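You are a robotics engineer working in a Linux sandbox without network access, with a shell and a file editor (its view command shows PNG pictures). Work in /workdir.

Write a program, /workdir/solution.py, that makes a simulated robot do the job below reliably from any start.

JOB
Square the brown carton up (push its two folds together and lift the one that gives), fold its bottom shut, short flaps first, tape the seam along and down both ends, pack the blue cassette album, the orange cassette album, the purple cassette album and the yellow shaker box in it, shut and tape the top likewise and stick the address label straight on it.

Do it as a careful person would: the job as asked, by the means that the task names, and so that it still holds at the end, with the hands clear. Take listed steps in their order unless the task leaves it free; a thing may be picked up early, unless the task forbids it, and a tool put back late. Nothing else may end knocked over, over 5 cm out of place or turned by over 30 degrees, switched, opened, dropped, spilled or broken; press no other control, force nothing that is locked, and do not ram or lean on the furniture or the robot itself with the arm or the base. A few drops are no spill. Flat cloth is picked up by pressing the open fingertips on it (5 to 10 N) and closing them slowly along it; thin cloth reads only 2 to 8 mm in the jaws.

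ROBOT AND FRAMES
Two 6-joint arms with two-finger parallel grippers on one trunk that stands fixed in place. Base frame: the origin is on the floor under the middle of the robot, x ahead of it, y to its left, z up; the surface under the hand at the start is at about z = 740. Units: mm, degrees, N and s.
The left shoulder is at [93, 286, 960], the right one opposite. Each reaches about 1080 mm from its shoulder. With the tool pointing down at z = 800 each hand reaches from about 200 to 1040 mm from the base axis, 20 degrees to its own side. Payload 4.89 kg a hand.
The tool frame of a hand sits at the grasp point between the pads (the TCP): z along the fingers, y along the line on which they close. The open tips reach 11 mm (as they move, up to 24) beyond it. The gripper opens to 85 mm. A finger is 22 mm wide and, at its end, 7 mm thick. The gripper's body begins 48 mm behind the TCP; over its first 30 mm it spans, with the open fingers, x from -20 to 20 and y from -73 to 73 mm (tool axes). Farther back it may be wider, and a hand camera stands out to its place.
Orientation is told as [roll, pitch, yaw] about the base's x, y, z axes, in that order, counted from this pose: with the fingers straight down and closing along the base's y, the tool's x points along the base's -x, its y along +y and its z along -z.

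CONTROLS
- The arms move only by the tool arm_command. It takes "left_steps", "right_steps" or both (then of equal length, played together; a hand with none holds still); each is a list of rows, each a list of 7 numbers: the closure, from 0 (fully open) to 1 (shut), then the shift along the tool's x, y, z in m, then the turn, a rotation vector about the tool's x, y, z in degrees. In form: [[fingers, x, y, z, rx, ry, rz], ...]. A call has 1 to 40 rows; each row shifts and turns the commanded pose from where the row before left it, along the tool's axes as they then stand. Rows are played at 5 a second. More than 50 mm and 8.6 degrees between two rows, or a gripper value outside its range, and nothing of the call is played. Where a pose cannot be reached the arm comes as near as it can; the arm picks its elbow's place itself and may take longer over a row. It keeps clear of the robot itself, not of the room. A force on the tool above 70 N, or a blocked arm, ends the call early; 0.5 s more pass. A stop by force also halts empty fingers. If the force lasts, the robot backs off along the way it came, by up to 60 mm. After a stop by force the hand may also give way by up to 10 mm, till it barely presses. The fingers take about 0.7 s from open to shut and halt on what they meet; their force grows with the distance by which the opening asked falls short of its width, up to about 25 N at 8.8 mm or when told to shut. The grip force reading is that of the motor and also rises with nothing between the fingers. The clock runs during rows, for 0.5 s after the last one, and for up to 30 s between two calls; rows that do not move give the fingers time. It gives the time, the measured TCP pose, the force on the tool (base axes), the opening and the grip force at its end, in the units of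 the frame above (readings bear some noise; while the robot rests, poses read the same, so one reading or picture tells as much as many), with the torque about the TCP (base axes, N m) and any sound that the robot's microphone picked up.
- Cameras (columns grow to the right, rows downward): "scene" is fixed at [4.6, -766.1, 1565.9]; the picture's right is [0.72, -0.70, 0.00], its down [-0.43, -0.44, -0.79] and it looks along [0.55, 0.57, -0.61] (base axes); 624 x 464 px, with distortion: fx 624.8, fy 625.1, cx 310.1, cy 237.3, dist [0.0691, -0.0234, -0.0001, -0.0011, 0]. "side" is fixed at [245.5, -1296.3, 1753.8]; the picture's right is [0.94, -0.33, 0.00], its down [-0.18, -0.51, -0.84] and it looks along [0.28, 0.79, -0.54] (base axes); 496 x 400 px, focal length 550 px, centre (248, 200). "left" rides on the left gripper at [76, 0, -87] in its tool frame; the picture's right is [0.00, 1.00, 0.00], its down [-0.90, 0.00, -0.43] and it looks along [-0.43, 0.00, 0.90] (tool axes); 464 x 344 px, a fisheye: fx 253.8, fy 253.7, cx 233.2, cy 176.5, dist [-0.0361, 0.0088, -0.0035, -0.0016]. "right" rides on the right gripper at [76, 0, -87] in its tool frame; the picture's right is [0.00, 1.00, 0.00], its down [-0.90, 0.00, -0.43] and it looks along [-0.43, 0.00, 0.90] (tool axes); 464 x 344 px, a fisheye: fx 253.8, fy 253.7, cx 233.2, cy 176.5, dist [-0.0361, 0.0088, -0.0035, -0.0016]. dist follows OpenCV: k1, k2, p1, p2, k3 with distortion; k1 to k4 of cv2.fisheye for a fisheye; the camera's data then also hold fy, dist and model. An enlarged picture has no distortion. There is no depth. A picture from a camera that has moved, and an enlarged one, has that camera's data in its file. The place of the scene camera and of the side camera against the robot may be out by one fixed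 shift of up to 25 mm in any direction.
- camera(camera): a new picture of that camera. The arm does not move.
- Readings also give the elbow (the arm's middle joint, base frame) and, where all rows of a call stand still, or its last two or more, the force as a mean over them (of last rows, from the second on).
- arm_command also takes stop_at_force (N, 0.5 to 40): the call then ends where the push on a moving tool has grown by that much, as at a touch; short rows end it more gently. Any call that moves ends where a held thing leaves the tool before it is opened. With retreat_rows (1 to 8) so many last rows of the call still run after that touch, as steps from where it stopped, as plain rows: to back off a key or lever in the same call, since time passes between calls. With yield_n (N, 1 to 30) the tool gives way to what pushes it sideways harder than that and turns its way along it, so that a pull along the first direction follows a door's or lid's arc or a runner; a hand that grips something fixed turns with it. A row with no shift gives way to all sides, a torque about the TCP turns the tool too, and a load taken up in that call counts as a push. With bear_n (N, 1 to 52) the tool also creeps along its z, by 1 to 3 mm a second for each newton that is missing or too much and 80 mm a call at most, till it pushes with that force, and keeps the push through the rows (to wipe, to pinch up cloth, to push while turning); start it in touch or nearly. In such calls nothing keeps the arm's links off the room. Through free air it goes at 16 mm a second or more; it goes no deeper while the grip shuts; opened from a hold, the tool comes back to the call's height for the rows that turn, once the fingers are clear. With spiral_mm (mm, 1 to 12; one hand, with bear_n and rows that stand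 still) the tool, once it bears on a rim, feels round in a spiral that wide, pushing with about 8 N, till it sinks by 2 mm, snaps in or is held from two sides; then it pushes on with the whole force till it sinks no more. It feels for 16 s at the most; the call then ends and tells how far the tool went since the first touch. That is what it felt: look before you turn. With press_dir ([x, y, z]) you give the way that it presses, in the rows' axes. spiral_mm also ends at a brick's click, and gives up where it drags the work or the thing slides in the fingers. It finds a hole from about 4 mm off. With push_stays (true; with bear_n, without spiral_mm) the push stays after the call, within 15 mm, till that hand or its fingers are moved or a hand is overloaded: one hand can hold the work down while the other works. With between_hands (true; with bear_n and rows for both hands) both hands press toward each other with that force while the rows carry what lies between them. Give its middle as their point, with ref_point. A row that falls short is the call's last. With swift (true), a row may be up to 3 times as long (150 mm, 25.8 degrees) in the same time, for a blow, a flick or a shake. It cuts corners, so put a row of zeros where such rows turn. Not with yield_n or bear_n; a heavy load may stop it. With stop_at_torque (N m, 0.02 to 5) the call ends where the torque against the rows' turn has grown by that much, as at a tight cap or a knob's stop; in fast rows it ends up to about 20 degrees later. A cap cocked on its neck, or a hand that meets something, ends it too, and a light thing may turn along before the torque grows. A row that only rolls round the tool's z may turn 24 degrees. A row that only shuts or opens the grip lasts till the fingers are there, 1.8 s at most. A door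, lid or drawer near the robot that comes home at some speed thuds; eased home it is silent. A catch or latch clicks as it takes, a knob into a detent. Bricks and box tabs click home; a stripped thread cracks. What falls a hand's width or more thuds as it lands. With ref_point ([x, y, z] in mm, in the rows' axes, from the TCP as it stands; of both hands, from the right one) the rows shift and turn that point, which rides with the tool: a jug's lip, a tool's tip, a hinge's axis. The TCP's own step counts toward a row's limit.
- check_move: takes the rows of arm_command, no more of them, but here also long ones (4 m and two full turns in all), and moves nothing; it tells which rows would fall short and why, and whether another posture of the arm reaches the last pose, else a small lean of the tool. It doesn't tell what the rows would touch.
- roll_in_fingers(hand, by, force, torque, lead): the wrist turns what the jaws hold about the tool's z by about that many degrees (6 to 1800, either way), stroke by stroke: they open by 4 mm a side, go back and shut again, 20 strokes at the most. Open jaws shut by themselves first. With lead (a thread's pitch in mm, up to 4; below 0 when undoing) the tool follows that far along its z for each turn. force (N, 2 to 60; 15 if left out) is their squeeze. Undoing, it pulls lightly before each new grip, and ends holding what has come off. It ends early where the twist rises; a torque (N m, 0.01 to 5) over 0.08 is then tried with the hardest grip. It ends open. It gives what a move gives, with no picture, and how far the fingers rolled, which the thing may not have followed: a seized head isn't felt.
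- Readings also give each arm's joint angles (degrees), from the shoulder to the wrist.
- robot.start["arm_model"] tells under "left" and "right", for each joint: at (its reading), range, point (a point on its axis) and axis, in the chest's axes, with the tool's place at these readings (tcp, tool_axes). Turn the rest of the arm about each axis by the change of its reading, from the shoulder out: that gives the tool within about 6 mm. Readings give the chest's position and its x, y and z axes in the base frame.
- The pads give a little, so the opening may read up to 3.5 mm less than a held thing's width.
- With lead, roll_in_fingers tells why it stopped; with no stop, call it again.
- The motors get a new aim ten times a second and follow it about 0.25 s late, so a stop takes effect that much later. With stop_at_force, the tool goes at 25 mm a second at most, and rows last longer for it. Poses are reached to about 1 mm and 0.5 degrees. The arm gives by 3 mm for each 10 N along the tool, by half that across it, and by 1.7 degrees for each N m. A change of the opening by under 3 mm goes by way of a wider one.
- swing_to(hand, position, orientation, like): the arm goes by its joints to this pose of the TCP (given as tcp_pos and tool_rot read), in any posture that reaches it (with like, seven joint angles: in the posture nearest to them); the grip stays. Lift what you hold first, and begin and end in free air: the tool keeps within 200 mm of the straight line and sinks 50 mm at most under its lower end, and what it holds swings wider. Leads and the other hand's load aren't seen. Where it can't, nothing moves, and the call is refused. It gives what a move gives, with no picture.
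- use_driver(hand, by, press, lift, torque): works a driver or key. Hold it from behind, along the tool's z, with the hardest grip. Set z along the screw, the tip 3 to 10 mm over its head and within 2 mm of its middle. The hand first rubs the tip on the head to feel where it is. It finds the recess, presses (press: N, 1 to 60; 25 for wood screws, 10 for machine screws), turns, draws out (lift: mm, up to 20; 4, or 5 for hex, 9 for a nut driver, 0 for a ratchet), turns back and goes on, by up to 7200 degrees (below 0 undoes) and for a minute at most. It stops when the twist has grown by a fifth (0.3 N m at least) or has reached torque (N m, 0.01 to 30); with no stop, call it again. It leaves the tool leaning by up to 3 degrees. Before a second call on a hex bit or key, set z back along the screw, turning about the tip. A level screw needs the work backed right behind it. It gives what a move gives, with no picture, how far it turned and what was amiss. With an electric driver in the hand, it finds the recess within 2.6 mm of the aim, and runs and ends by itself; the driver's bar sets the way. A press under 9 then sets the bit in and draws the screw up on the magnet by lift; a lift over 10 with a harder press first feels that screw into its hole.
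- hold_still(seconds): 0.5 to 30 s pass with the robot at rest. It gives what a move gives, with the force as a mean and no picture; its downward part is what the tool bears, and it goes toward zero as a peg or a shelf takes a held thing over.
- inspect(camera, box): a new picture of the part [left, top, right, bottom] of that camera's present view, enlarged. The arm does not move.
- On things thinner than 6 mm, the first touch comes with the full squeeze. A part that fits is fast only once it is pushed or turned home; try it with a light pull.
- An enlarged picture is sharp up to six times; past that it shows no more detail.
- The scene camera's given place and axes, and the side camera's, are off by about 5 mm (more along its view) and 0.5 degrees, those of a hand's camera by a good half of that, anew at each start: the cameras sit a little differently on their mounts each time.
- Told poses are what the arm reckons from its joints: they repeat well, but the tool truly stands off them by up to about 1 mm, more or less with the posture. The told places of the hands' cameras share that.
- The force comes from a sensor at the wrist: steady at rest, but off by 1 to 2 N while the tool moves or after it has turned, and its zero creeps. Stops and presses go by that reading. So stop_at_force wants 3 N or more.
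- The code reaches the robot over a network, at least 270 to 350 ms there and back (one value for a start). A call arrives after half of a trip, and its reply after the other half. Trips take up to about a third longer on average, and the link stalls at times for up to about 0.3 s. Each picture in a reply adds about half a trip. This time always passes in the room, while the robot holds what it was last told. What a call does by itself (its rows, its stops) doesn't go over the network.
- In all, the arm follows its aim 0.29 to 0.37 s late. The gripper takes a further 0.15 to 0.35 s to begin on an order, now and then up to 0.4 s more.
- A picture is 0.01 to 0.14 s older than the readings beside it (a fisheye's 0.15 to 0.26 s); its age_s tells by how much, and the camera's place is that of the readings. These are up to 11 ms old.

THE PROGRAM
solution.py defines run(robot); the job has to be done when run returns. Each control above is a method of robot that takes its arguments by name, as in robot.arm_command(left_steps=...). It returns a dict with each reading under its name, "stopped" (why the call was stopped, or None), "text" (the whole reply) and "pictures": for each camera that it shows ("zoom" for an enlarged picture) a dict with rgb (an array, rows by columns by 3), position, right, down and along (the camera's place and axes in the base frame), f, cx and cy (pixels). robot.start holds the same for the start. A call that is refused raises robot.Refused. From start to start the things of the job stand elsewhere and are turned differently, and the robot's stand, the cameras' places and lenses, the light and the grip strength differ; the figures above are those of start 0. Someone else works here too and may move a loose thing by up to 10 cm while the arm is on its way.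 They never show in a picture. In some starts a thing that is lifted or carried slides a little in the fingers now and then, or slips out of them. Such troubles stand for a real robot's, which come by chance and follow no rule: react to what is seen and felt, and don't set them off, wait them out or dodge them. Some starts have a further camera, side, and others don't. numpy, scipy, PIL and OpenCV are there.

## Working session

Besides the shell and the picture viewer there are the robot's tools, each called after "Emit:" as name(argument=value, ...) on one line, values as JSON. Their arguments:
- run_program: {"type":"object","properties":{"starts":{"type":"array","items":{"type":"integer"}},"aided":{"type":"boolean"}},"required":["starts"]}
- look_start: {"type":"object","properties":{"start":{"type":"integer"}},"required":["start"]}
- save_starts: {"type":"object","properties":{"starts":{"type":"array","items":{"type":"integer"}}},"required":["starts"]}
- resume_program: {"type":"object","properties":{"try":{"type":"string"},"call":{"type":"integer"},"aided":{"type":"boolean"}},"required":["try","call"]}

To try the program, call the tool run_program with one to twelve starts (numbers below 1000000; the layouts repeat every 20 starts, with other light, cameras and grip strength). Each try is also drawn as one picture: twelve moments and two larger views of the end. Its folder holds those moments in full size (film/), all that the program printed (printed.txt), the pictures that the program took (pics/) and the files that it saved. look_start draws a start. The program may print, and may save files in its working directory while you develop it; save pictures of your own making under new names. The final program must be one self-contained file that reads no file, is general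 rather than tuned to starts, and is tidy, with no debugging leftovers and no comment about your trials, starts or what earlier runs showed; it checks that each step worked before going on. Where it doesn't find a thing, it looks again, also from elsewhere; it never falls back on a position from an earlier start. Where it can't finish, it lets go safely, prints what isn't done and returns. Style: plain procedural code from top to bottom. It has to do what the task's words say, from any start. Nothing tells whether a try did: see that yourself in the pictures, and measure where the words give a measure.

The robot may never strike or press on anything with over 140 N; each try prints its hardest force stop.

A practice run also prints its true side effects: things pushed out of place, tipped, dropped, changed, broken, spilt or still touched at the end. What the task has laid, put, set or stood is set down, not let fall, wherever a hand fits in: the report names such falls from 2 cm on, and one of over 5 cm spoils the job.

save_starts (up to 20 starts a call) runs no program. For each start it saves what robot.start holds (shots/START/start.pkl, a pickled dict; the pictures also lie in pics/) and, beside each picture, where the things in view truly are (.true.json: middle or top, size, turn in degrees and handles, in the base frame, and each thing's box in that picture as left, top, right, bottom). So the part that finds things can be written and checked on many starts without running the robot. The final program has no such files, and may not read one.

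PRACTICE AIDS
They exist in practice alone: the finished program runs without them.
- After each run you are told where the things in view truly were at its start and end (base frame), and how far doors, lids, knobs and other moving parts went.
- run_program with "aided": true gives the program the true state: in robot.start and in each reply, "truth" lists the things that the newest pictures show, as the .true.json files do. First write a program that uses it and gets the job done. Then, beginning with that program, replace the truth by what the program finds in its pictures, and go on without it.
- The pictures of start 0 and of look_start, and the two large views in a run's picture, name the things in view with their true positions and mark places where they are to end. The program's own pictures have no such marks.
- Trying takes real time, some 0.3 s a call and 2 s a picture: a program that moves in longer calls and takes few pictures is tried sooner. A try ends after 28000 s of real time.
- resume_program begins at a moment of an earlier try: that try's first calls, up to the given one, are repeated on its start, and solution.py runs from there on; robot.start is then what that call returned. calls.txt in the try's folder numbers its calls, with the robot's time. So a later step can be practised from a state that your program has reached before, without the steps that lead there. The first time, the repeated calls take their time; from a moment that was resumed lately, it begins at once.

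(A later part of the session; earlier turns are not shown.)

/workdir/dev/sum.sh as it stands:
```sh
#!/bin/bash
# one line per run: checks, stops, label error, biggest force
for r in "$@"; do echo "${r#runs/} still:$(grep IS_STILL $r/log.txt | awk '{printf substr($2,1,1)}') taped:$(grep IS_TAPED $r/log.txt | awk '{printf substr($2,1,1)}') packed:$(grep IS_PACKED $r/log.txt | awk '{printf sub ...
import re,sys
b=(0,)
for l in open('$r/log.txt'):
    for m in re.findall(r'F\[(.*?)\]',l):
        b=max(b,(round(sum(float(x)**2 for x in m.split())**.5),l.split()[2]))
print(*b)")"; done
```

Emit:
run_program(starts=[8,19,3,13,9,6,32,38], aided=true)

```text
start 8: the program ran to its end; ended at 943 s after 356 calls; force stops 0; side effects: none; picture: runs/051_start8/film.png
truly, at the start (base frame, mm): brown carton middle [469.0, 172.0, 742.0], turned -86.0 degrees; blue cassette album middle [559.0, 432.0, 780.0], turned 64.0 degrees; brown carton inside top [427.0, 169.0, 821.0], turned -86.0 degrees; orange cassette album middle [491.0, 462.0, 780.0], turned 66.0 degrees; purple cassette album middle [423.0, 492.0, 780.0], turned 68.0 degrees; yellow shaker box middle [634.0, 410.0, 778.0], turned 70.0 degrees; address label middle [407.0, -173.0, 819.0], turned -90.0 degrees; brown carton back top flap middle [568.0, 25.0, 751.0], turned to 0.0 degrees (shut 90.0, open 0.0); brown carton back wall middle [481.0, 18.0, 751.0], turned to 178.0 degrees (shut 90.0, open 0.0); brown carton right top flap middle [567.0, -13.0, 744.0], turned to -0.0 degrees (shut 90.0, open 0.0); brown carton right wall middle [483.0, -20.0, 744.0], turned to 2.0 degrees (shut 90.0, open 0.0); carton leaflet middle [810.0, 68.0, 873.0], turned -85.0 degrees; brown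 carton front top flap middle [556.0, 179.0, 742.0], turned to 0.0 degrees (shut 90.0, open 0.0); brown carton back bottom flap middle [393.0, 11.0, 751.0], turned to 0.0 degrees (shut 90.0, open 0.0); brown carton left top flap middle [549.0, 216.0, 748.0], turned to 0.0 degrees (shut 90.0, open 0.0); brown carton left wall middle [466.0, 210.0, 748.0], turned to 2.0 degrees (shut 90.0, open 0.0)
truly, at the end (base frame, mm): brown carton middle [516.0, 2.0, 790.0], turned 152.0 degrees; blue cassette album middle [623.0, 22.0, 783.0], turned 62.0 degrees; brown carton inside top [553.0, 72.0, 748.0], turned 152.0 degrees; orange cassette album middle [472.0, 104.0, 783.0], turned 62.0 degrees; purple cassette album middle [530.0, 75.0, 781.0], turned 63.0 degrees; yellow shaker box middle [581.0, 60.0, 780.0], turned 153.0 degrees; address label middle [536.0, 39.0, 841.0], turned -118.0 degrees; red tape gun middle [482.0, -306.0, 773.0], turned 5.0 degrees; order tray middle [522.0, 448.0, 746.0], turned 66.0 degrees; packing tray middle [493.0, -244.0, 744.0], turned -90.0 degrees; brown carton back top flap middle [570.0, 108.0, 838.0], turned to 89.8 degrees (shut 90.0, open 0.0); brown carton right top flap middle [484.0, 109.0, 834.0], turned to 89.7 degrees (shut 90.0, open 0.0); label feeder middle [433.0, -173.0, 781.0], turned -90.0 degrees; brown carton back wall middle [589.0, 143.0, 790.0], turned to 90.7 degrees (shut 90.0, open 0.0); purple patch plug middle [738.0, -429.0, 751.0], turned -90.0 degrees; purple patch plug middle [738.0, -470.0, 751.0], turned -90.0 degrees
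truly, parts that move: brown carton back top flap turns from 90 (shut) to 0 (open) degrees: 0 at the start, -2.7 to 90.3 on the way, 89.8 at the end; brown carton back wall turns from 90 (shut) to 0 (open) degrees: 178 at the start, 59.1 to 178 on the way, 90.7 at the end; brown carton right top flap turns from 90 (shut) to 0 (open) degrees: -0 at the start, -0.7 to 91.2 on the way, 89.7 at the end; brown carton right wall turns from 90 (shut) to 0 (open) degrees: 2 at the start, 2 to 120.9 on the way, 89.3 at the end; brown carton front top flap turns from 90 (shut) to 0 (open) degrees: 0 at the start, -0.3 to 90.3 on the way, 89.8 at the end; brown carton back bottom flap turns from 90 (shut) to 0 (open) degrees: 0 at the start, 0 to 90.1 on the way, 90 at the end; brown carton left top flap turns from 90 (shut) to 0 (open) degrees: 0 at the start, -1.5 to 90.7 on the way, 89.7 at the end; brown carton left wall turns from 90 (shut) to 0 (open) degrees: 2 at the start, 2 to 120.9 on the way, 89.3 at the end
calls 356 clock 942.8

start 19: the program ran to its end; ended at 946 s after 365 calls; force stops 0; side effects: none; picture: runs/051_start19/film.png
truly, at the start (base frame, mm): brown carton middle [467.0, 189.0, 742.0], turned -71.0 degrees; blue cassette album middle [486.0, 550.0, 780.0], turned -169.0 degrees; brown carton inside top [427.0, 175.0, 821.0], turned -71.0 degrees; orange cassette album middle [503.0, 479.0, 780.0], turned -167.0 degrees; purple cassette album middle [521.0, 407.0, 780.0], turned -165.0 degrees; yellow shaker box middle [458.0, 624.0, 778.0], turned -163.0 degrees; address label middle [415.0, -183.0, 819.0], turned -90.0 degrees; order tray middle [495.0, 512.0, 746.0], turned -167.0 degrees; brown carton back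 wall middle [518.0, 42.0, 751.0], turned to 178.0 degrees (shut 90.0, open 0.0); brown carton back bottom flap middle [435.0, 13.0, 751.0], turned to 0.0 degrees (shut 90.0, open 0.0); brown carton back top flap middle [601.0, 71.0, 751.0], turned to 0.0 degrees (shut 90.0, open 0.0); brown carton front bottom flap middle [384.0, 160.0, 742.0], turned to 0.0 degrees (shut 90.0, open 0.0); brown carton left wall middle [455.0, 224.0, 748.0], turned to 2.0 degrees (shut 90.0, open 0.0); brown carton left bottom flap middle [376.0, 196.0, 748.0], turned to 0.0 degrees (shut 90.0, open 0.0); brown carton right top flap middle [610.0, 34.0, 744.0], turned to -0.0 degrees (shut 90.0, open 0.0); brown carton front top flap middle [550.0, 218.0, 742.0], turned to 0.0 degrees (shut 90.0, open 0.0)
truly, at the end (base frame, mm): brown carton middle [514.0, 0.0, 790.0], turned 152.0 degrees; blue cassette album middle [625.0, 20.0, 783.0], turned -119.0 degrees; brown carton inside top [550.0, 70.0, 748.0], turned 152.0 degrees; orange cassette album middle [471.0, 102.0, 783.0], turned -117.0 degrees; purple cassette album middle [527.0, 74.0, 781.0], turned -117.0 degrees; address label middle [533.0, 38.0, 840.0], turned -118.0 degrees; red tape gun middle [481.0, -322.0, 773.0], turned -1.0 degrees; order tray middle [495.0, 512.0, 746.0], turned -167.0 degrees; packing tray middle [499.0, -255.0, 744.0], turned -90.0 degrees; label feeder middle [441.0, -183.0, 781.0], turned -90.0 degrees; brown carton back top flap middle [569.0, 106.0, 838.0], turned to 89.7 degrees (shut 90.0, open 0.0); brown carton right top flap middle [482.0, 106.0, 834.0], turned to 89.7 degrees (shut 90.0, open 0.0); brown carton back wall middle [587.0, 141.0, 790.0], turned to 90.1 degrees (shut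 90.0, open 0.0); purple patch plug middle [738.0, -428.0, 751.0], turned -90.0 degrees; purple patch plug middle [738.0, -469.0, 751.0], turned -90.0 degrees; brown carton right wall middle [447.0, 124.0, 790.0], turned to 89.9 degrees (shut 90.0, open 0.0)
truly, parts that move: brown carton back wall turns from 90 (shut) to 0 (open) degrees: 178 at the start, 59.4 to 178 on the way, 90.1 at the end; brown carton back bottom flap turns from 90 (shut) to 0 (open) degrees: 0 at the start, 0 to 90 on the way, 90 at the end; brown carton back top flap turns from 90 (shut) to 0 (open) degrees: 0 at the start, -2.8 to 90.4 on the way, 89.7 at the end; brown carton front bottom flap turns from 90 (shut) to 0 (open) degrees: 0 at the start, -6 to 90.3 on the way, 90 at the end; brown carton left wall turns from 90 (shut) to 0 (open) degrees: 2 at the start, 2 to 120.6 on the way, 89.9 at the end; brown carton left bottom flap turns from 90 (shut) to 0 (open) degrees: 0 at the start, -1 to 90 on the way, 89.7 at the end; brown carton right top flap turns from 90 (shut) to 0 (open) degrees: -0 at the start, -0.6 to 91.2 on the way, 89.7 at the end; brown carton front top flap turns from 90 (shut) to 0 (open) degrees: 0 at the start, 0 to 90.3 on the way, 89.9 at the end
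calls 365 clock 945.4

start 3: the program ran to its end; ended at 940 s after 367 calls; force stops 0; side effects: none; picture: runs/051_start3/film.png
truly, at the start (base frame, mm): brown carton middle [678.0, 125.0, 742.0], turned -92.0 degrees; blue cassette album middle [730.0, 383.0, 780.0], turned -7.0 degrees; brown carton inside top [636.0, 127.0, 821.0], turned -92.0 degrees; orange cassette album middle [736.0, 457.0, 780.0], turned -5.0 degrees; purple cassette album middle [742.0, 531.0, 780.0], turned -3.0 degrees; yellow shaker box middle [733.0, 305.0, 778.0], turned -1.0 degrees; address label middle [616.0, -229.0, 819.0], turned -89.0 degrees; brown carton back bottom flap middle [584.0, -26.0, 751.0], turned to 0.0 degrees (shut 90.0, open 0.0); brown carton back wall middle [671.0, -29.0, 751.0], turned to 178.0 degrees (shut 90.0, open 0.0); label feeder middle [642.0, -228.0, 781.0], turned -89.0 degrees; brown carton back top flap middle [759.0, -33.0, 751.0], turned to 0.0 degrees (shut 90.0, open 0.0); order tray middle [733.0, 423.0, 746.0], turned -5.0 degrees; brown carton front bottom flap middle [590.0, 129.0, 742.0], turned to 0.0 degrees (shut 90.0, open 0.0); brown carton left bottom flap middle [596.0, 166.0, 748.0], turned to 0.0 degrees (shut 90.0, open 0.0); brown carton left wall middle [679.0, 163.0, 748.0], turned to 2.0 degrees (shut 90.0, open 0.0); brown carton front top flap middle [765.0, 122.0, 742.0], turned to 0.0 degrees (shut 90.0, open 0.0)
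truly, at the end (base frame, mm): brown carton middle [591.0, -19.0, 790.0], turned 152.0 degrees; blue cassette album middle [698.0, 2.0, 783.0], turned -118.0 degrees; brown carton inside top [629.0, 51.0, 748.0], turned 152.0 degrees; orange cassette album middle [549.0, 83.0, 783.0], turned -118.0 degrees; purple cassette album middle [606.0, 53.0, 781.0], turned -118.0 degrees; yellow shaker box middle [656.0, 38.0, 780.0], turned 62.0 degrees; address label middle [612.0, 20.0, 840.0], turned -116.0 degrees; label feeder middle [642.0, -228.0, 781.0], turned -89.0 degrees; red tape gun middle [694.0, -365.0, 773.0], turned 0.0 degrees; order tray middle [727.0, 403.0, 746.0], turned -3.0 degrees; packing tray middle [703.0, -299.0, 744.0], turned -89.0 degrees; brown carton right top flap middle [560.0, 88.0, 834.0], turned to 89.7 degrees (shut 90.0, open 0.0); brown carton right wall middle [525.0, 106.0, 790.0], turned to 89.9 degrees (shut 90.0, open 0.0); brown carton back top flap middle [647.0, 87.0, 838.0], turned to 89.7 degrees (shut 90.0, open 0.0); brown carton back wall middle [666.0, 122.0, 790.0], turned to 90.1 degrees (shut 90.0, open 0.0)
truly, parts that move: brown carton back bottom flap turns from 90 (shut) to 0 (open) degrees: 0 at the start, -0.3 to 90.3 on the way, 90 at the end; brown carton back wall turns from 90 (shut) to 0 (open) degrees: 178 at the start, 59.2 to 178 on the way, 90.1 at the end; brown carton back top flap turns from 90 (shut) to 0 (open) degrees: 0 at the start, -1 to 90.3 on the way, 89.7 at the end; brown carton front bottom flap turns from 90 (shut) to 0 (open) degrees: 0 at the start, -6.2 to 90 on the way, 90 at the end; brown carton left bottom flap turns from 90 (shut) to 0 (open) degrees: 0 at the start, -0.2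 to 90 on the way, 89.7 at the end; brown carton left wall turns from 90 (shut) to 0 (open) degrees: 2 at the start, 2 to 120.8 on the way, 89.9 at the end; brown carton front top flap turns from 90 (shut) to 0 (open) degrees: 0 at the start, -0.6 to 90.3 on the way, 89.8 at the end; brown carton left top flap turns from 90 (shut) to 0 (open) degrees: 0 at the start, -0.4 to 90 on the way, 89.7 at the end
calls 367 clock 940.2

start 13: the program ran to its end; ended at 905 s after 340 calls; force stops 0; side effects: none; picture: runs/051_start13/film.png
truly, at the start (base frame, mm): brown carton middle [515.0, 160.0, 742.0], turned -90.0 degrees; blue cassette album middle [474.0, 419.0, 780.0], turned -97.0 degrees; brown carton inside top [473.0, 160.0, 821.0], turned -90.0 degrees; orange cassette album middle [548.0, 412.0, 780.0], turned -95.0 degrees; purple cassette album middle [622.0, 406.0, 780.0], turned -93.0 degrees; yellow shaker box middle [396.0, 415.0, 778.0], turned -91.0 degrees; address label middle [432.0, -219.0, 819.0], turned -93.0 degrees; brown carton back wall middle [516.0, 5.0, 751.0], turned to 178.0 degrees (shut 90.0, open 0.0); brown carton back top flap middle [603.0, 5.0, 751.0], turned to 0.0 degrees (shut 90.0, open 0.0); brown carton right wall middle [516.0, -33.0, 744.0], turned to 2.0 degrees (shut 90.0, open 0.0); brown carton right top flap middle [600.0, -32.0, 744.0], turned to -0.0 degrees (shut 90.0, open 0.0); brown carton front top flap middle [603.0, 160.0, 742.0], turned to 0.0 degrees (shut 90.0, open 0.0); brown carton left wall middle [515.0, 197.0, 748.0], turned to 2.0 degrees (shut 90.0, open 0.0); brown carton left top flap middle [599.0, 198.0, 748.0], turned to 0.0 degrees (shut 90.0, open 0.0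); brown carton back bottom flap middle [428.0, 5.0, 751.0], turned to 0.0 degrees (shut 90.0, open 0.0); brown carton right bottom flap middle [432.0, -33.0, 744.0], turned to -0.0 degrees (shut 90.0, open 0.0)
truly, at the end (base frame, mm): brown carton middle [519.0, -2.0, 790.0], turned 152.0 degrees; blue cassette album middle [626.0, 19.0, 783.0], turned -118.0 degrees; brown carton inside top [556.0, 68.0, 748.0], turned 152.0 degrees; orange cassette album middle [475.0, 99.0, 783.0], turned -117.0 degrees; purple cassette album middle [533.0, 70.0, 781.0], turned -117.0 degrees; address label middle [538.0, 36.0, 840.0], turned -118.0 degrees; red tape gun middle [497.0, -360.0, 773.0], turned -4.0 degrees; order tray middle [514.0, 415.0, 746.0], turned -95.0 degrees; packing tray middle [513.0, -295.0, 744.0], turned -93.0 degrees; label feeder middle [459.0, -219.0, 781.0], turned -93.0 degrees; brown carton right top flap middle [487.0, 106.0, 834.0], turned to 89.7 degrees (shut 90.0, open 0.0); brown carton back top flap middle [573.0, 105.0, 838.0], turned to 89.7 degrees (shut 90.0, open 0.0); brown carton back wall middle [591.0, 139.0, 790.0], turned to 90.9 degrees (shut 90.0, open 0.0); brown carton right wall middle [452.0, 124.0, 790.0], turned to 89.1 degrees (shut 90.0, open 0.0); purple patch plug middle [738.0, -479.0, 751.0], turned -90.0 degrees; purple patch plug middle [738.0, -520.0, 751.0], turned -90.0 degrees
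truly, parts that move: brown carton back wall turns from 90 (shut) to 0 (open) degrees: 178 at the start, 59.9 to 178 on the way, 90.9 at the end; brown carton back top flap turns from 90 (shut) to 0 (open) degrees: 0 at the start, -0.9 to 90.3 on the way, 89.7 at the end; brown carton right wall turns from 90 (shut) to 0 (open) degrees: 2 at the start, 2 to 120.1 on the way, 89.1 at the end; brown carton right top flap turns from 90 (shut) to 0 (open) degrees: -0 at the start, -0 to 91.8 on the way, 89.7 at the end; brown carton front top flap turns from 90 (shut) to 0 (open) degrees: 0 at the start, -1.4 to 90.3 on the way, 89.9 at the end; brown carton left wall turns from 90 (shut) to 0 (open) degrees: 2 at the start, 2 to 120.1 on the way, 89.1 at the end; brown carton left top flap turns from 90 (shut) to 0 (open) degrees: 0 at the start, -1.5 to 90.5 on the way, 89.7 at the end; brown carton back bottom flap turns from 90 (shut) to 0 (open) degrees: 0 at the start, 0 to 90.1 on the way, 90 at the end
calls 340 clock 904.7

start 9: the program ran to its end; ended at 923 s after 347 calls; force stops 0; side effects: none; picture: runs/051_start9/film.png
truly, at the start (base frame, mm): brown carton middle [561.0, 154.0, 742.0], turned -88.0 degrees; blue cassette album middle [673.0, 403.0, 780.0], turned -78.0 degrees; brown carton inside top [519.0, 152.0, 821.0], turned -88.0 degrees; orange cassette album middle [745.0, 420.0, 780.0], turned -76.0 degrees; purple cassette album middle [817.0, 438.0, 780.0], turned -74.0 degrees; yellow shaker box middle [600.0, 375.0, 778.0], turned -72.0 degrees; address label middle [469.0, -247.0, 819.0], turned -95.0 degrees; brown carton back wall middle [568.0, -1.0, 751.0], turned to 178.0 degrees (shut 90.0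, open 0.0); brown carton right wall middle [569.0, -39.0, 744.0], turned to 2.0 degrees (shut 90.0, open 0.0); brown carton back bottom flap middle [480.0, -5.0, 751.0], turned to 0.0 degrees (shut 90.0, open 0.0); brown carton right bottom flap middle [486.0, -42.0, 744.0], turned to -0.0 degrees (shut 90.0, open 0.0); brown carton back top flap middle [655.0, 3.0, 751.0], turned to 0.0 degrees (shut 90.0, open 0.0); brown carton right top flap middle [653.0, -35.0, 744.0], turned to -0.0 degrees (shut 90.0, open 0.0); order tray middle [712.0, 412.0, 746.0], turned -76.0 degrees; label feeder middle [495.0, -249.0, 781.0], turned -95.0 degrees; red patch plug middle [788.0, 579.0, 751.0], turned -90.0 degrees
truly, at the end (base frame, mm): brown carton middle [524.0, -10.0, 790.0], turned 152.0 degrees; blue cassette album middle [630.0, 12.0, 783.0], turned -118.0 degrees; brown carton inside top [561.0, 60.0, 748.0], turned 152.0 degrees; orange cassette album middle [478.0, 92.0, 783.0], turned -118.0 degrees; purple cassette album middle [535.0, 62.0, 781.0], turned -117.0 degrees; yellow shaker box middle [586.0, 48.0, 780.0], turned -27.0 degrees; address label middle [542.0, 27.0, 840.0], turned -120.0 degrees; red tape gun middle [531.0, -389.0, 773.0], turned -6.0 degrees; label feeder middle [495.0, -249.0, 781.0], turned -95.0 degrees; packing tray middle [548.0, -326.0, 744.0], turned -95.0 degrees; brown carton right top flap middle [491.0, 98.0, 834.0], turned to 89.7 degrees (shut 90.0, open 0.0); brown carton back top flap middle [575.0, 98.0, 838.0], turned to 89.7 degrees (shut 90.0, open 0.0); order tray middle [712.0, 412.0, 746.0], turned -76.0 degrees; brown carton back wall middle [594.0, 133.0, 790.0], turned to 91.8 degrees (shut 90.0, open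 0.0); brown carton right wall middle [455.0, 116.0, 790.0], turned to 88.2 degrees (shut 90.0, open 0.0); purple patch plug middle [788.0, -478.0, 751.0], turned -90.0 degrees
truly, parts that move: brown carton back wall turns from 90 (shut) to 0 (open) degrees: 178 at the start, 59.2 to 178 on the way, 91.8 at the end; brown carton right wall turns from 90 (shut) to 0 (open) degrees: 2 at the start, 2 to 120.8 on the way, 88.2 at the end; brown carton back bottom flap turns from 90 (shut) to 0 (open) degrees: 0 at the start, -0.1 to 90.1 on the way, 90 at the end; brown carton right bottom flap turns from 90 (shut) to 0 (open) degrees: -0 at the start, -2.3 to 89.9 on the way, 89.7 at the end; brown carton back top flap turns from 90 (shut) to 0 (open) degrees: 0 at the start, -0.9 to 90.3 on the way, 89.7 at the end; brown carton right top flap turns from 90 (shut) to 0 (open) degrees: -0 at the start, -0.8 to 91.6 on the way, 89.7 at the end; brown carton left top flap turns from 90 (shut) to 0 (open) degrees: 0 at the start, -1.5 to 90.6 on the way, 89.7 at the end; brown carton left wall turns from 90 (shut) to 0 (open) degrees: 2 at the start, 2 to 120.8 on the way, 88.2 at the end
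calls 347 clock 922.6

start 6: the program ran to its end; ended at 976 s after 356 calls; force stops 0; side effects: none; picture: runs/051_start6/film.png
truly, at the start (base frame, mm): brown carton middle [620.0, 26.0, 742.0], turned -82.0 degrees; blue cassette album middle [678.0, 311.0, 780.0], turned 106.0 degrees; brown carton inside top [578.0, 19.0, 821.0], turned -82.0 degrees; orange cassette album middle [608.0, 289.0, 780.0], turned 108.0 degrees; purple cassette album middle [537.0, 266.0, 780.0], turned 110.0 degrees; yellow shaker box middle [750.0, 344.0, 778.0], turned 112.0 degrees; address label middle [572.0, -324.0, 819.0], turned -88.0 degrees; order tray middle [640.0, 299.0, 746.0], turned 108.0 degrees; label feeder middle [598.0, -323.0, 781.0], turned -88.0 degrees; brown carton back bottom flap middle [556.0, -140.0, 751.0], turned to 0.0 degrees (shut 90.0, open 0.0); brown carton back wall middle [642.0, -128.0, 751.0], turned to 178.0 degrees (shut 90.0, open 0.0); brown carton back top flap middle [729.0, -115.0, 751.0], turned to 0.0 degrees (shut 90.0, open 0.0); brown carton right top flap middle [730.0, -153.0, 744.0], turned to -0.0 degrees (shut 90.0, open 0.0); brown carton left wall middle [614.0, 63.0, 748.0], turned to 2.0 degrees (shut 90.0, open 0.0); brown carton left bottom flap middle [531.0, 51.0, 748.0], turned to 0.0 degrees (shut 90.0, open 0.0); brown carton left top flap middle [697.0, 75.0, 748.0], turned to 0.0 degrees (shut 90.0, open 0.0)
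truly, at the end (base frame, mm): brown carton middle [594.0, -67.0, 790.0], turned 152.0 degrees; blue cassette album middle [698.0, -44.0, 783.0], turned 61.0 degrees; brown carton inside top [631.0, 3.0, 748.0], turned 152.0 degrees; orange cassette album middle [548.0, 37.0, 783.0], turned 63.0 degrees; purple cassette album middle [606.0, 10.0, 781.0], turned 63.0 degrees; yellow shaker box middle [655.0, -8.0, 780.0], turned 153.0 degrees; address label middle [610.0, -29.0, 840.0], turned -118.0 degrees; label feeder middle [598.0, -323.0, 781.0], turned -88.0 degrees; red tape gun middle [650.0, -461.0, 773.0], turned 1.0 degrees; packing tray middle [659.0, -392.0, 744.0], turned -88.0 degrees; order tray middle [640.0, 299.0, 746.0], turned 108.0 degrees; brown carton right top flap middle [561.0, 43.0, 834.0], turned to 89.7 degrees (shut 90.0, open 0.0)
truly, parts that move: brown carton back bottom flap turns from 90 (shut) to 0 (open) degrees: 0 at the start, -1.5 to 90 on the way, 90 at the end; brown carton back wall turns from 90 (shut) to 0 (open) degrees: 178 at the start, 59.1 to 178 on the way, 92.4 at the end; brown carton back top flap turns from 90 (shut) to 0 (open) degrees: 0 at the start, -3.8 to 90.3 on the way, 89.7 at the end; brown carton right top flap turns from 90 (shut) to 0 (open) degrees: -0 at the start, -1 to 91 on the way, 89.7 at the end; brown carton left wall turns from 90 (shut) to 0 (open) degrees: 2 at the start, 2 to 120.9 on the way, 87.6 at the end; brown carton left bottom flap turns from 90 (shut) to 0 (open) degrees: 0 at the start, -0.4 to 90 on the way, 89.7 at the end; brown carton left top flap turns from 90 (shut) to 0 (open) degrees: 0 at the start, -0.9 to 90.7 on the way, 89.7 at the end; brown carton front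 top flap turns from 90 (shut) to 0 (open) degrees: 0 at the start, 0 to 90.3 on the way, 89.8 at the end
calls 356 clock 976.0

start 32: the program ran to its end; ended at 549 s after 214 calls; force stops 0; side effects: none; picture: runs/051_start32/film.png
truly, at the start (base frame, mm): brown carton middle [614.0, 19.0, 742.0], turned -99.0 degrees; blue cassette album middle [600.0, 306.0, 780.0], turned -89.0 degrees; brown carton inside top [573.0, 25.0, 821.0], turned -99.0 degrees; orange cassette album middle [674.0, 310.0, 780.0], turned -87.0 degrees; purple cassette album middle [748.0, 314.0, 780.0], turned -85.0 degrees; yellow shaker box middle [523.0, 292.0, 778.0], turned -83.0 degrees; address label middle [507.0, -328.0, 819.0], turned -92.0 degrees; brown carton back wall middle [589.0, -134.0, 751.0], turned to 178.0 degrees (shut 90.0, open 0.0); brown carton back top flap middle [676.0, -148.0, 751.0], turned to 0.0 degrees (shut 90.0, open 0.0); brown carton back bottom flap middle [503.0, -120.0, 751.0], turned to 0.0 degrees (shut 90.0, open 0.0); brown carton front top flap middle [701.0, 4.0, 742.0], turned to 0.0 degrees (shut 90.0, open 0.0); brown carton left wall middle [620.0, 56.0, 748.0], turned to 2.0 degrees (shut 90.0, open 0.0); brown carton front bottom flap middle [528.0, 33.0, 742.0], turned to 0.0 degrees (shut 90.0, open 0.0); label feeder middle [533.0, -328.0, 781.0], turned -92.0 degrees; brown carton left top flap middle [703.0, 42.0, 748.0], turned to 0.0 degrees (shut 90.0, open 0.0); brown carton left bottom flap middle [538.0, 69.0, 748.0], turned to 0.0 degrees (shut 90.0, open 0.0)
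truly, at the end (base frame, mm): brown carton middle [573.0, -68.0, 790.0], turned 152.0 degrees; blue cassette album middle [676.0, -45.0, 783.0], turned -118.0 degrees; brown carton inside top [610.0, 2.0, 748.0], turned 152.0 degrees; orange cassette album middle [528.0, 34.0, 783.0], turned -117.0 degrees; purple cassette album middle [586.0, 7.0, 782.0], turned -118.0 degrees; yellow shaker box middle [523.0, 292.0, 778.0], turned -83.0 degrees; address label middle [507.0, -328.0, 819.0], turned -92.0 degrees; label feeder middle [533.0, -328.0, 781.0], turned -92.0 degrees; red tape gun middle [579.0, -468.0, 773.0], turned -2.0 degrees; packing tray middle [590.0, -402.0, 744.0], turned -92.0 degrees; order tray middle [640.0, 308.0, 746.0], turned -87.0 degrees; brown carton front top flap middle [573.0, -68.0, 877.0], turned to 0.9 degrees (shut 90.0, open 0.0); brown carton right top flap middle [503.0, 58.0, 874.0], turned to 0.0 degrees (shut 90.0, open 0.0); brown carton back top flap middle [641.0, 76.0, 878.0], turned to -1.4 degrees (shut 90.0, open 0.0)
truly, parts that move: brown carton back wall turns from 90 (shut) to 0 (open) degrees: 178 at the start, 59.7 to 178 on the way, 92.5 at the end; brown carton back top flap turns from 90 (shut) to 0 (open) degrees: 0 at the start, -3.7 to 3.9 on the way, -1.4 at the end; brown carton back bottom flap turns from 90 (shut) to 0 (open) degrees: 0 at the start, -1.5 to 90 on the way, 89.8 at the end; brown carton front top flap turns from 90 (shut) to 0 (open) degrees: 0 at the start, 0 to 4.6 on the way, 0.9 at the end; brown carton left wall turns from 90 (shut) to 0 (open) degrees: 2 at the start, 2 to 120.3 on the way, 87.5 at the end; brown carton front bottom flap turns from 90 (shut) to 0 (open)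 degrees: 0 at the start, -4.4 to 90.3 on the way, 89.8 at the end; brown carton left top flap turns from 90 (shut) to 0 (open) degrees: 0 at the start, -0.9 to 0.3 on the way, -0.9 at the end; brown carton left bottom flap turns from 90 (shut) to 0 (open) degrees: 0 at the start, -0.2 to 90.1 on the way, 89.7 at the end
FAIL after call 211 ['do_job:1273', 'pack:1175', 'require:93']
Stopped: the purple album is not at its place in the carton. Not done: pack the four things, fold the top shut, tape the top, stick the label on.
calls 214 clock 548.7

start 38: the program ran to its end; ended at 920 s after 343 calls; force stops 0; side effects: none; picture: runs/051_start38/film.png
truly, at the start (base frame, mm): brown carton middle [672.0, 102.0, 742.0], turned -84.0 degrees; blue cassette album middle [684.0, 343.0, 780.0], turned -98.0 degrees; brown carton inside top [630.0, 98.0, 821.0], turned -84.0 degrees; orange cassette album middle [758.0, 336.0, 780.0], turned -96.0 degrees; purple cassette album middle [831.0, 329.0, 780.0], turned -94.0 degrees; yellow shaker box middle [606.0, 341.0, 778.0], turned -92.0 degrees; address label middle [603.0, -275.0, 819.0], turned -88.0 degrees; brown carton back bottom flap middle [601.0, -61.0, 751.0], turned to 0.0 degrees (shut 90.0, open 0.0); brown carton back wall middle [688.0, -52.0, 751.0], turned to 178.0 degrees (shut 90.0, open 0.0); brown carton right wall middle [692.0, -90.0, 744.0], turned to 2.0 degrees (shut 90.0, open 0.0); label feeder middle [629.0, -274.0, 781.0], turned -88.0 degrees; order tray middle [724.0, 339.0, 746.0], turned -96.0 degrees; brown carton back top flap middle [775.0, -43.0, 751.0], turned to 0.0 degrees (shut 90.0, open 0.0); brown carton front bottom flap middle [585.0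, 93.0, 742.0], turned to 0.0 degrees (shut 90.0, open 0.0); brown carton right top flap middle [775.0, -81.0, 744.0], turned to -0.0 degrees (shut 90.0, open 0.0); brown carton left bottom flap middle [585.0, 131.0, 748.0], turned to 0.0 degrees (shut 90.0, open 0.0)
truly, at the end (base frame, mm): brown carton middle [595.0, -49.0, 790.0], turned 152.0 degrees; blue cassette album middle [703.0, -27.0, 783.0], turned -118.0 degrees; brown carton inside top [631.0, 21.0, 748.0], turned 152.0 degrees; orange cassette album middle [554.0, 52.0, 783.0], turned -117.0 degrees; purple cassette album middle [608.0, 24.0, 781.0], turned -118.0 degrees; yellow shaker box middle [659.0, 8.0, 780.0], turned -28.0 degrees; address label middle [614.0, -13.0, 840.0], turned -117.0 degrees; label feeder middle [629.0, -274.0, 781.0], turned -88.0 degrees; red tape gun middle [685.0, -410.0, 773.0], turned 0.0 degrees; packing tray middle [690.0, -344.0, 744.0], turned -88.0 degrees; order tray middle [724.0, 339.0, 746.0], turned -96.0 degrees; brown carton right top flap middle [563.0, 57.0, 834.0], turned to 89.7 degrees (shut 90.0, open 0.0); brown carton right wall middle [528.0, 76.0, 790.0], turned to 89.8 degrees (shut 90.0, open 0.0); brown carton back top flap middle [650.0, 57.0, 838.0], turned to 89.7 degrees (shut 90.0, open 0.0)
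truly, parts that move: brown carton back bottom flap turns from 90 (shut) to 0 (open) degrees: 0 at the start, -0.4 to 90.3 on the way, 90 at the end; brown carton back wall turns from 90 (shut) to 0 (open) degrees: 178 at the start, 59.2 to 178 on the way, 90.2 at the end; brown carton right wall turns from 90 (shut) to 0 (open) degrees: 2 at the start, 2 to 120.8 on the way, 89.8 at the end; brown carton back top flap turns from 90 (shut) to 0 (open) degrees: 0 at the start, -1.2 to 90.3 on the way, 89.7 at the end; brown carton front bottom flap turns from 90 (shut) to 0 (open) degrees: 0 at the start, -5.7 to 90.2 on the way, 90 at the end; brown carton right top flap turns from 90 (shut) to 0 (open) degrees: -0 at the start, -0 to 91 on the way, 89.7 at the end; brown carton left bottom flap turns from 90 (shut) to 0 (open) degrees: 0 at the start, -0.5 to 90.7 on the way, 89.7 at the end; brown carton left wall turns from 90 (shut) to 0 (open) degrees: 2 at the start, 2 to 120.8 on the way, 89.8 at the end
calls 343 clock 920.1
```

```bash
cd /workdir; ls; dev/sum.sh runs/051*; wc -l dev/src/*.py
```

```text
build.sh
dev
mk.sh
mont.py
pics
runs
shots
solution.py
start0
051_start13 still:TTTTTTT taped:TT packed:TTTT none: left:95@steady:954<tape_seam:977,256@steady:954<tape_seam:977,  ok [538.7  34.4] 152.0 s0.48 q1.00 err [ 0.7 -1.6] -0.0  maxF:33 open_carton:661<square_up:684
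051_start19 still:TTTTTTFT taped:TT packed:TTTT none: left:  ok [532.2  38.4] 152.1 s0.42 q1.00 err [-0.8  0.4] 0.1  maxF:33 open_carton:661<square_up:684
051_start3 still:TTTTTTT taped:TT packed:TTTT none: left:32@slide_flat:627<square_up:680,119@steady:954<tape_seam:977,281@steady:954<tape_seam:977,  ok [612.3  19.3] 153.8 s0.46 q1.00 err [ 0.3 -0.7] -0.2  maxF:32 open_carton:661<square_up:684
051_start32 still:TTTT taped:T packed:TTF none: left:106@steady:954<tape_seam:977,  maxF:29 open_carton:661<square_up:684
051_start38 still:TTTTTTT taped:TT packed:TTTT none: left:96@steady:954<tape_seam:977,259@steady:954<tape_seam:977,  ok [614.2 -14.2] 153.2 s0.48 q1.00 err [ 0.2 -1.2] 0.2  maxF:31 open_carton:661<square_up:684
051_start6 still:TTTTTTFT taped:TT packed:TTTT none: left:  ok [609.9 -28.1] 151.8 s0.50 q1.00 err [-0.1  0.9] -0.2  maxF:32 open_carton:661<square_up:684
051_start8 still:TTTTTTFT taped:TT packed:TTTT none: left:106@steady:954<tape_seam:977,268@steady:954<tape_seam:977,  ok [535.5  40. ] 152.4 s0.46 q1.00 err [-0.5  1. ] 0.4  maxF:32 open_carton:661<square_up:684
051_start9 still:TTTTTTFT taped:TT packed:TTTT none:openbottom, left:259@steady:954<tape_seam:977,  ok [541.6  27.1] 150.3 s0.43 q1.00 err [-0.4  0.1] 0.3  maxF:33 open_carton:661<square_up:684
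  265 dev/src/1_base.py
  198 dev/src/2_vision.py
  110 dev/src/3_things.py
  176 dev/src/4_square.py
   85 dev/src/5_flaps.py
  210 dev/src/6_tape.py
  134 dev/src/7_pack.py
   76 dev/src/8_label.py
   53 dev/src/9_run.py
 1307 total
```

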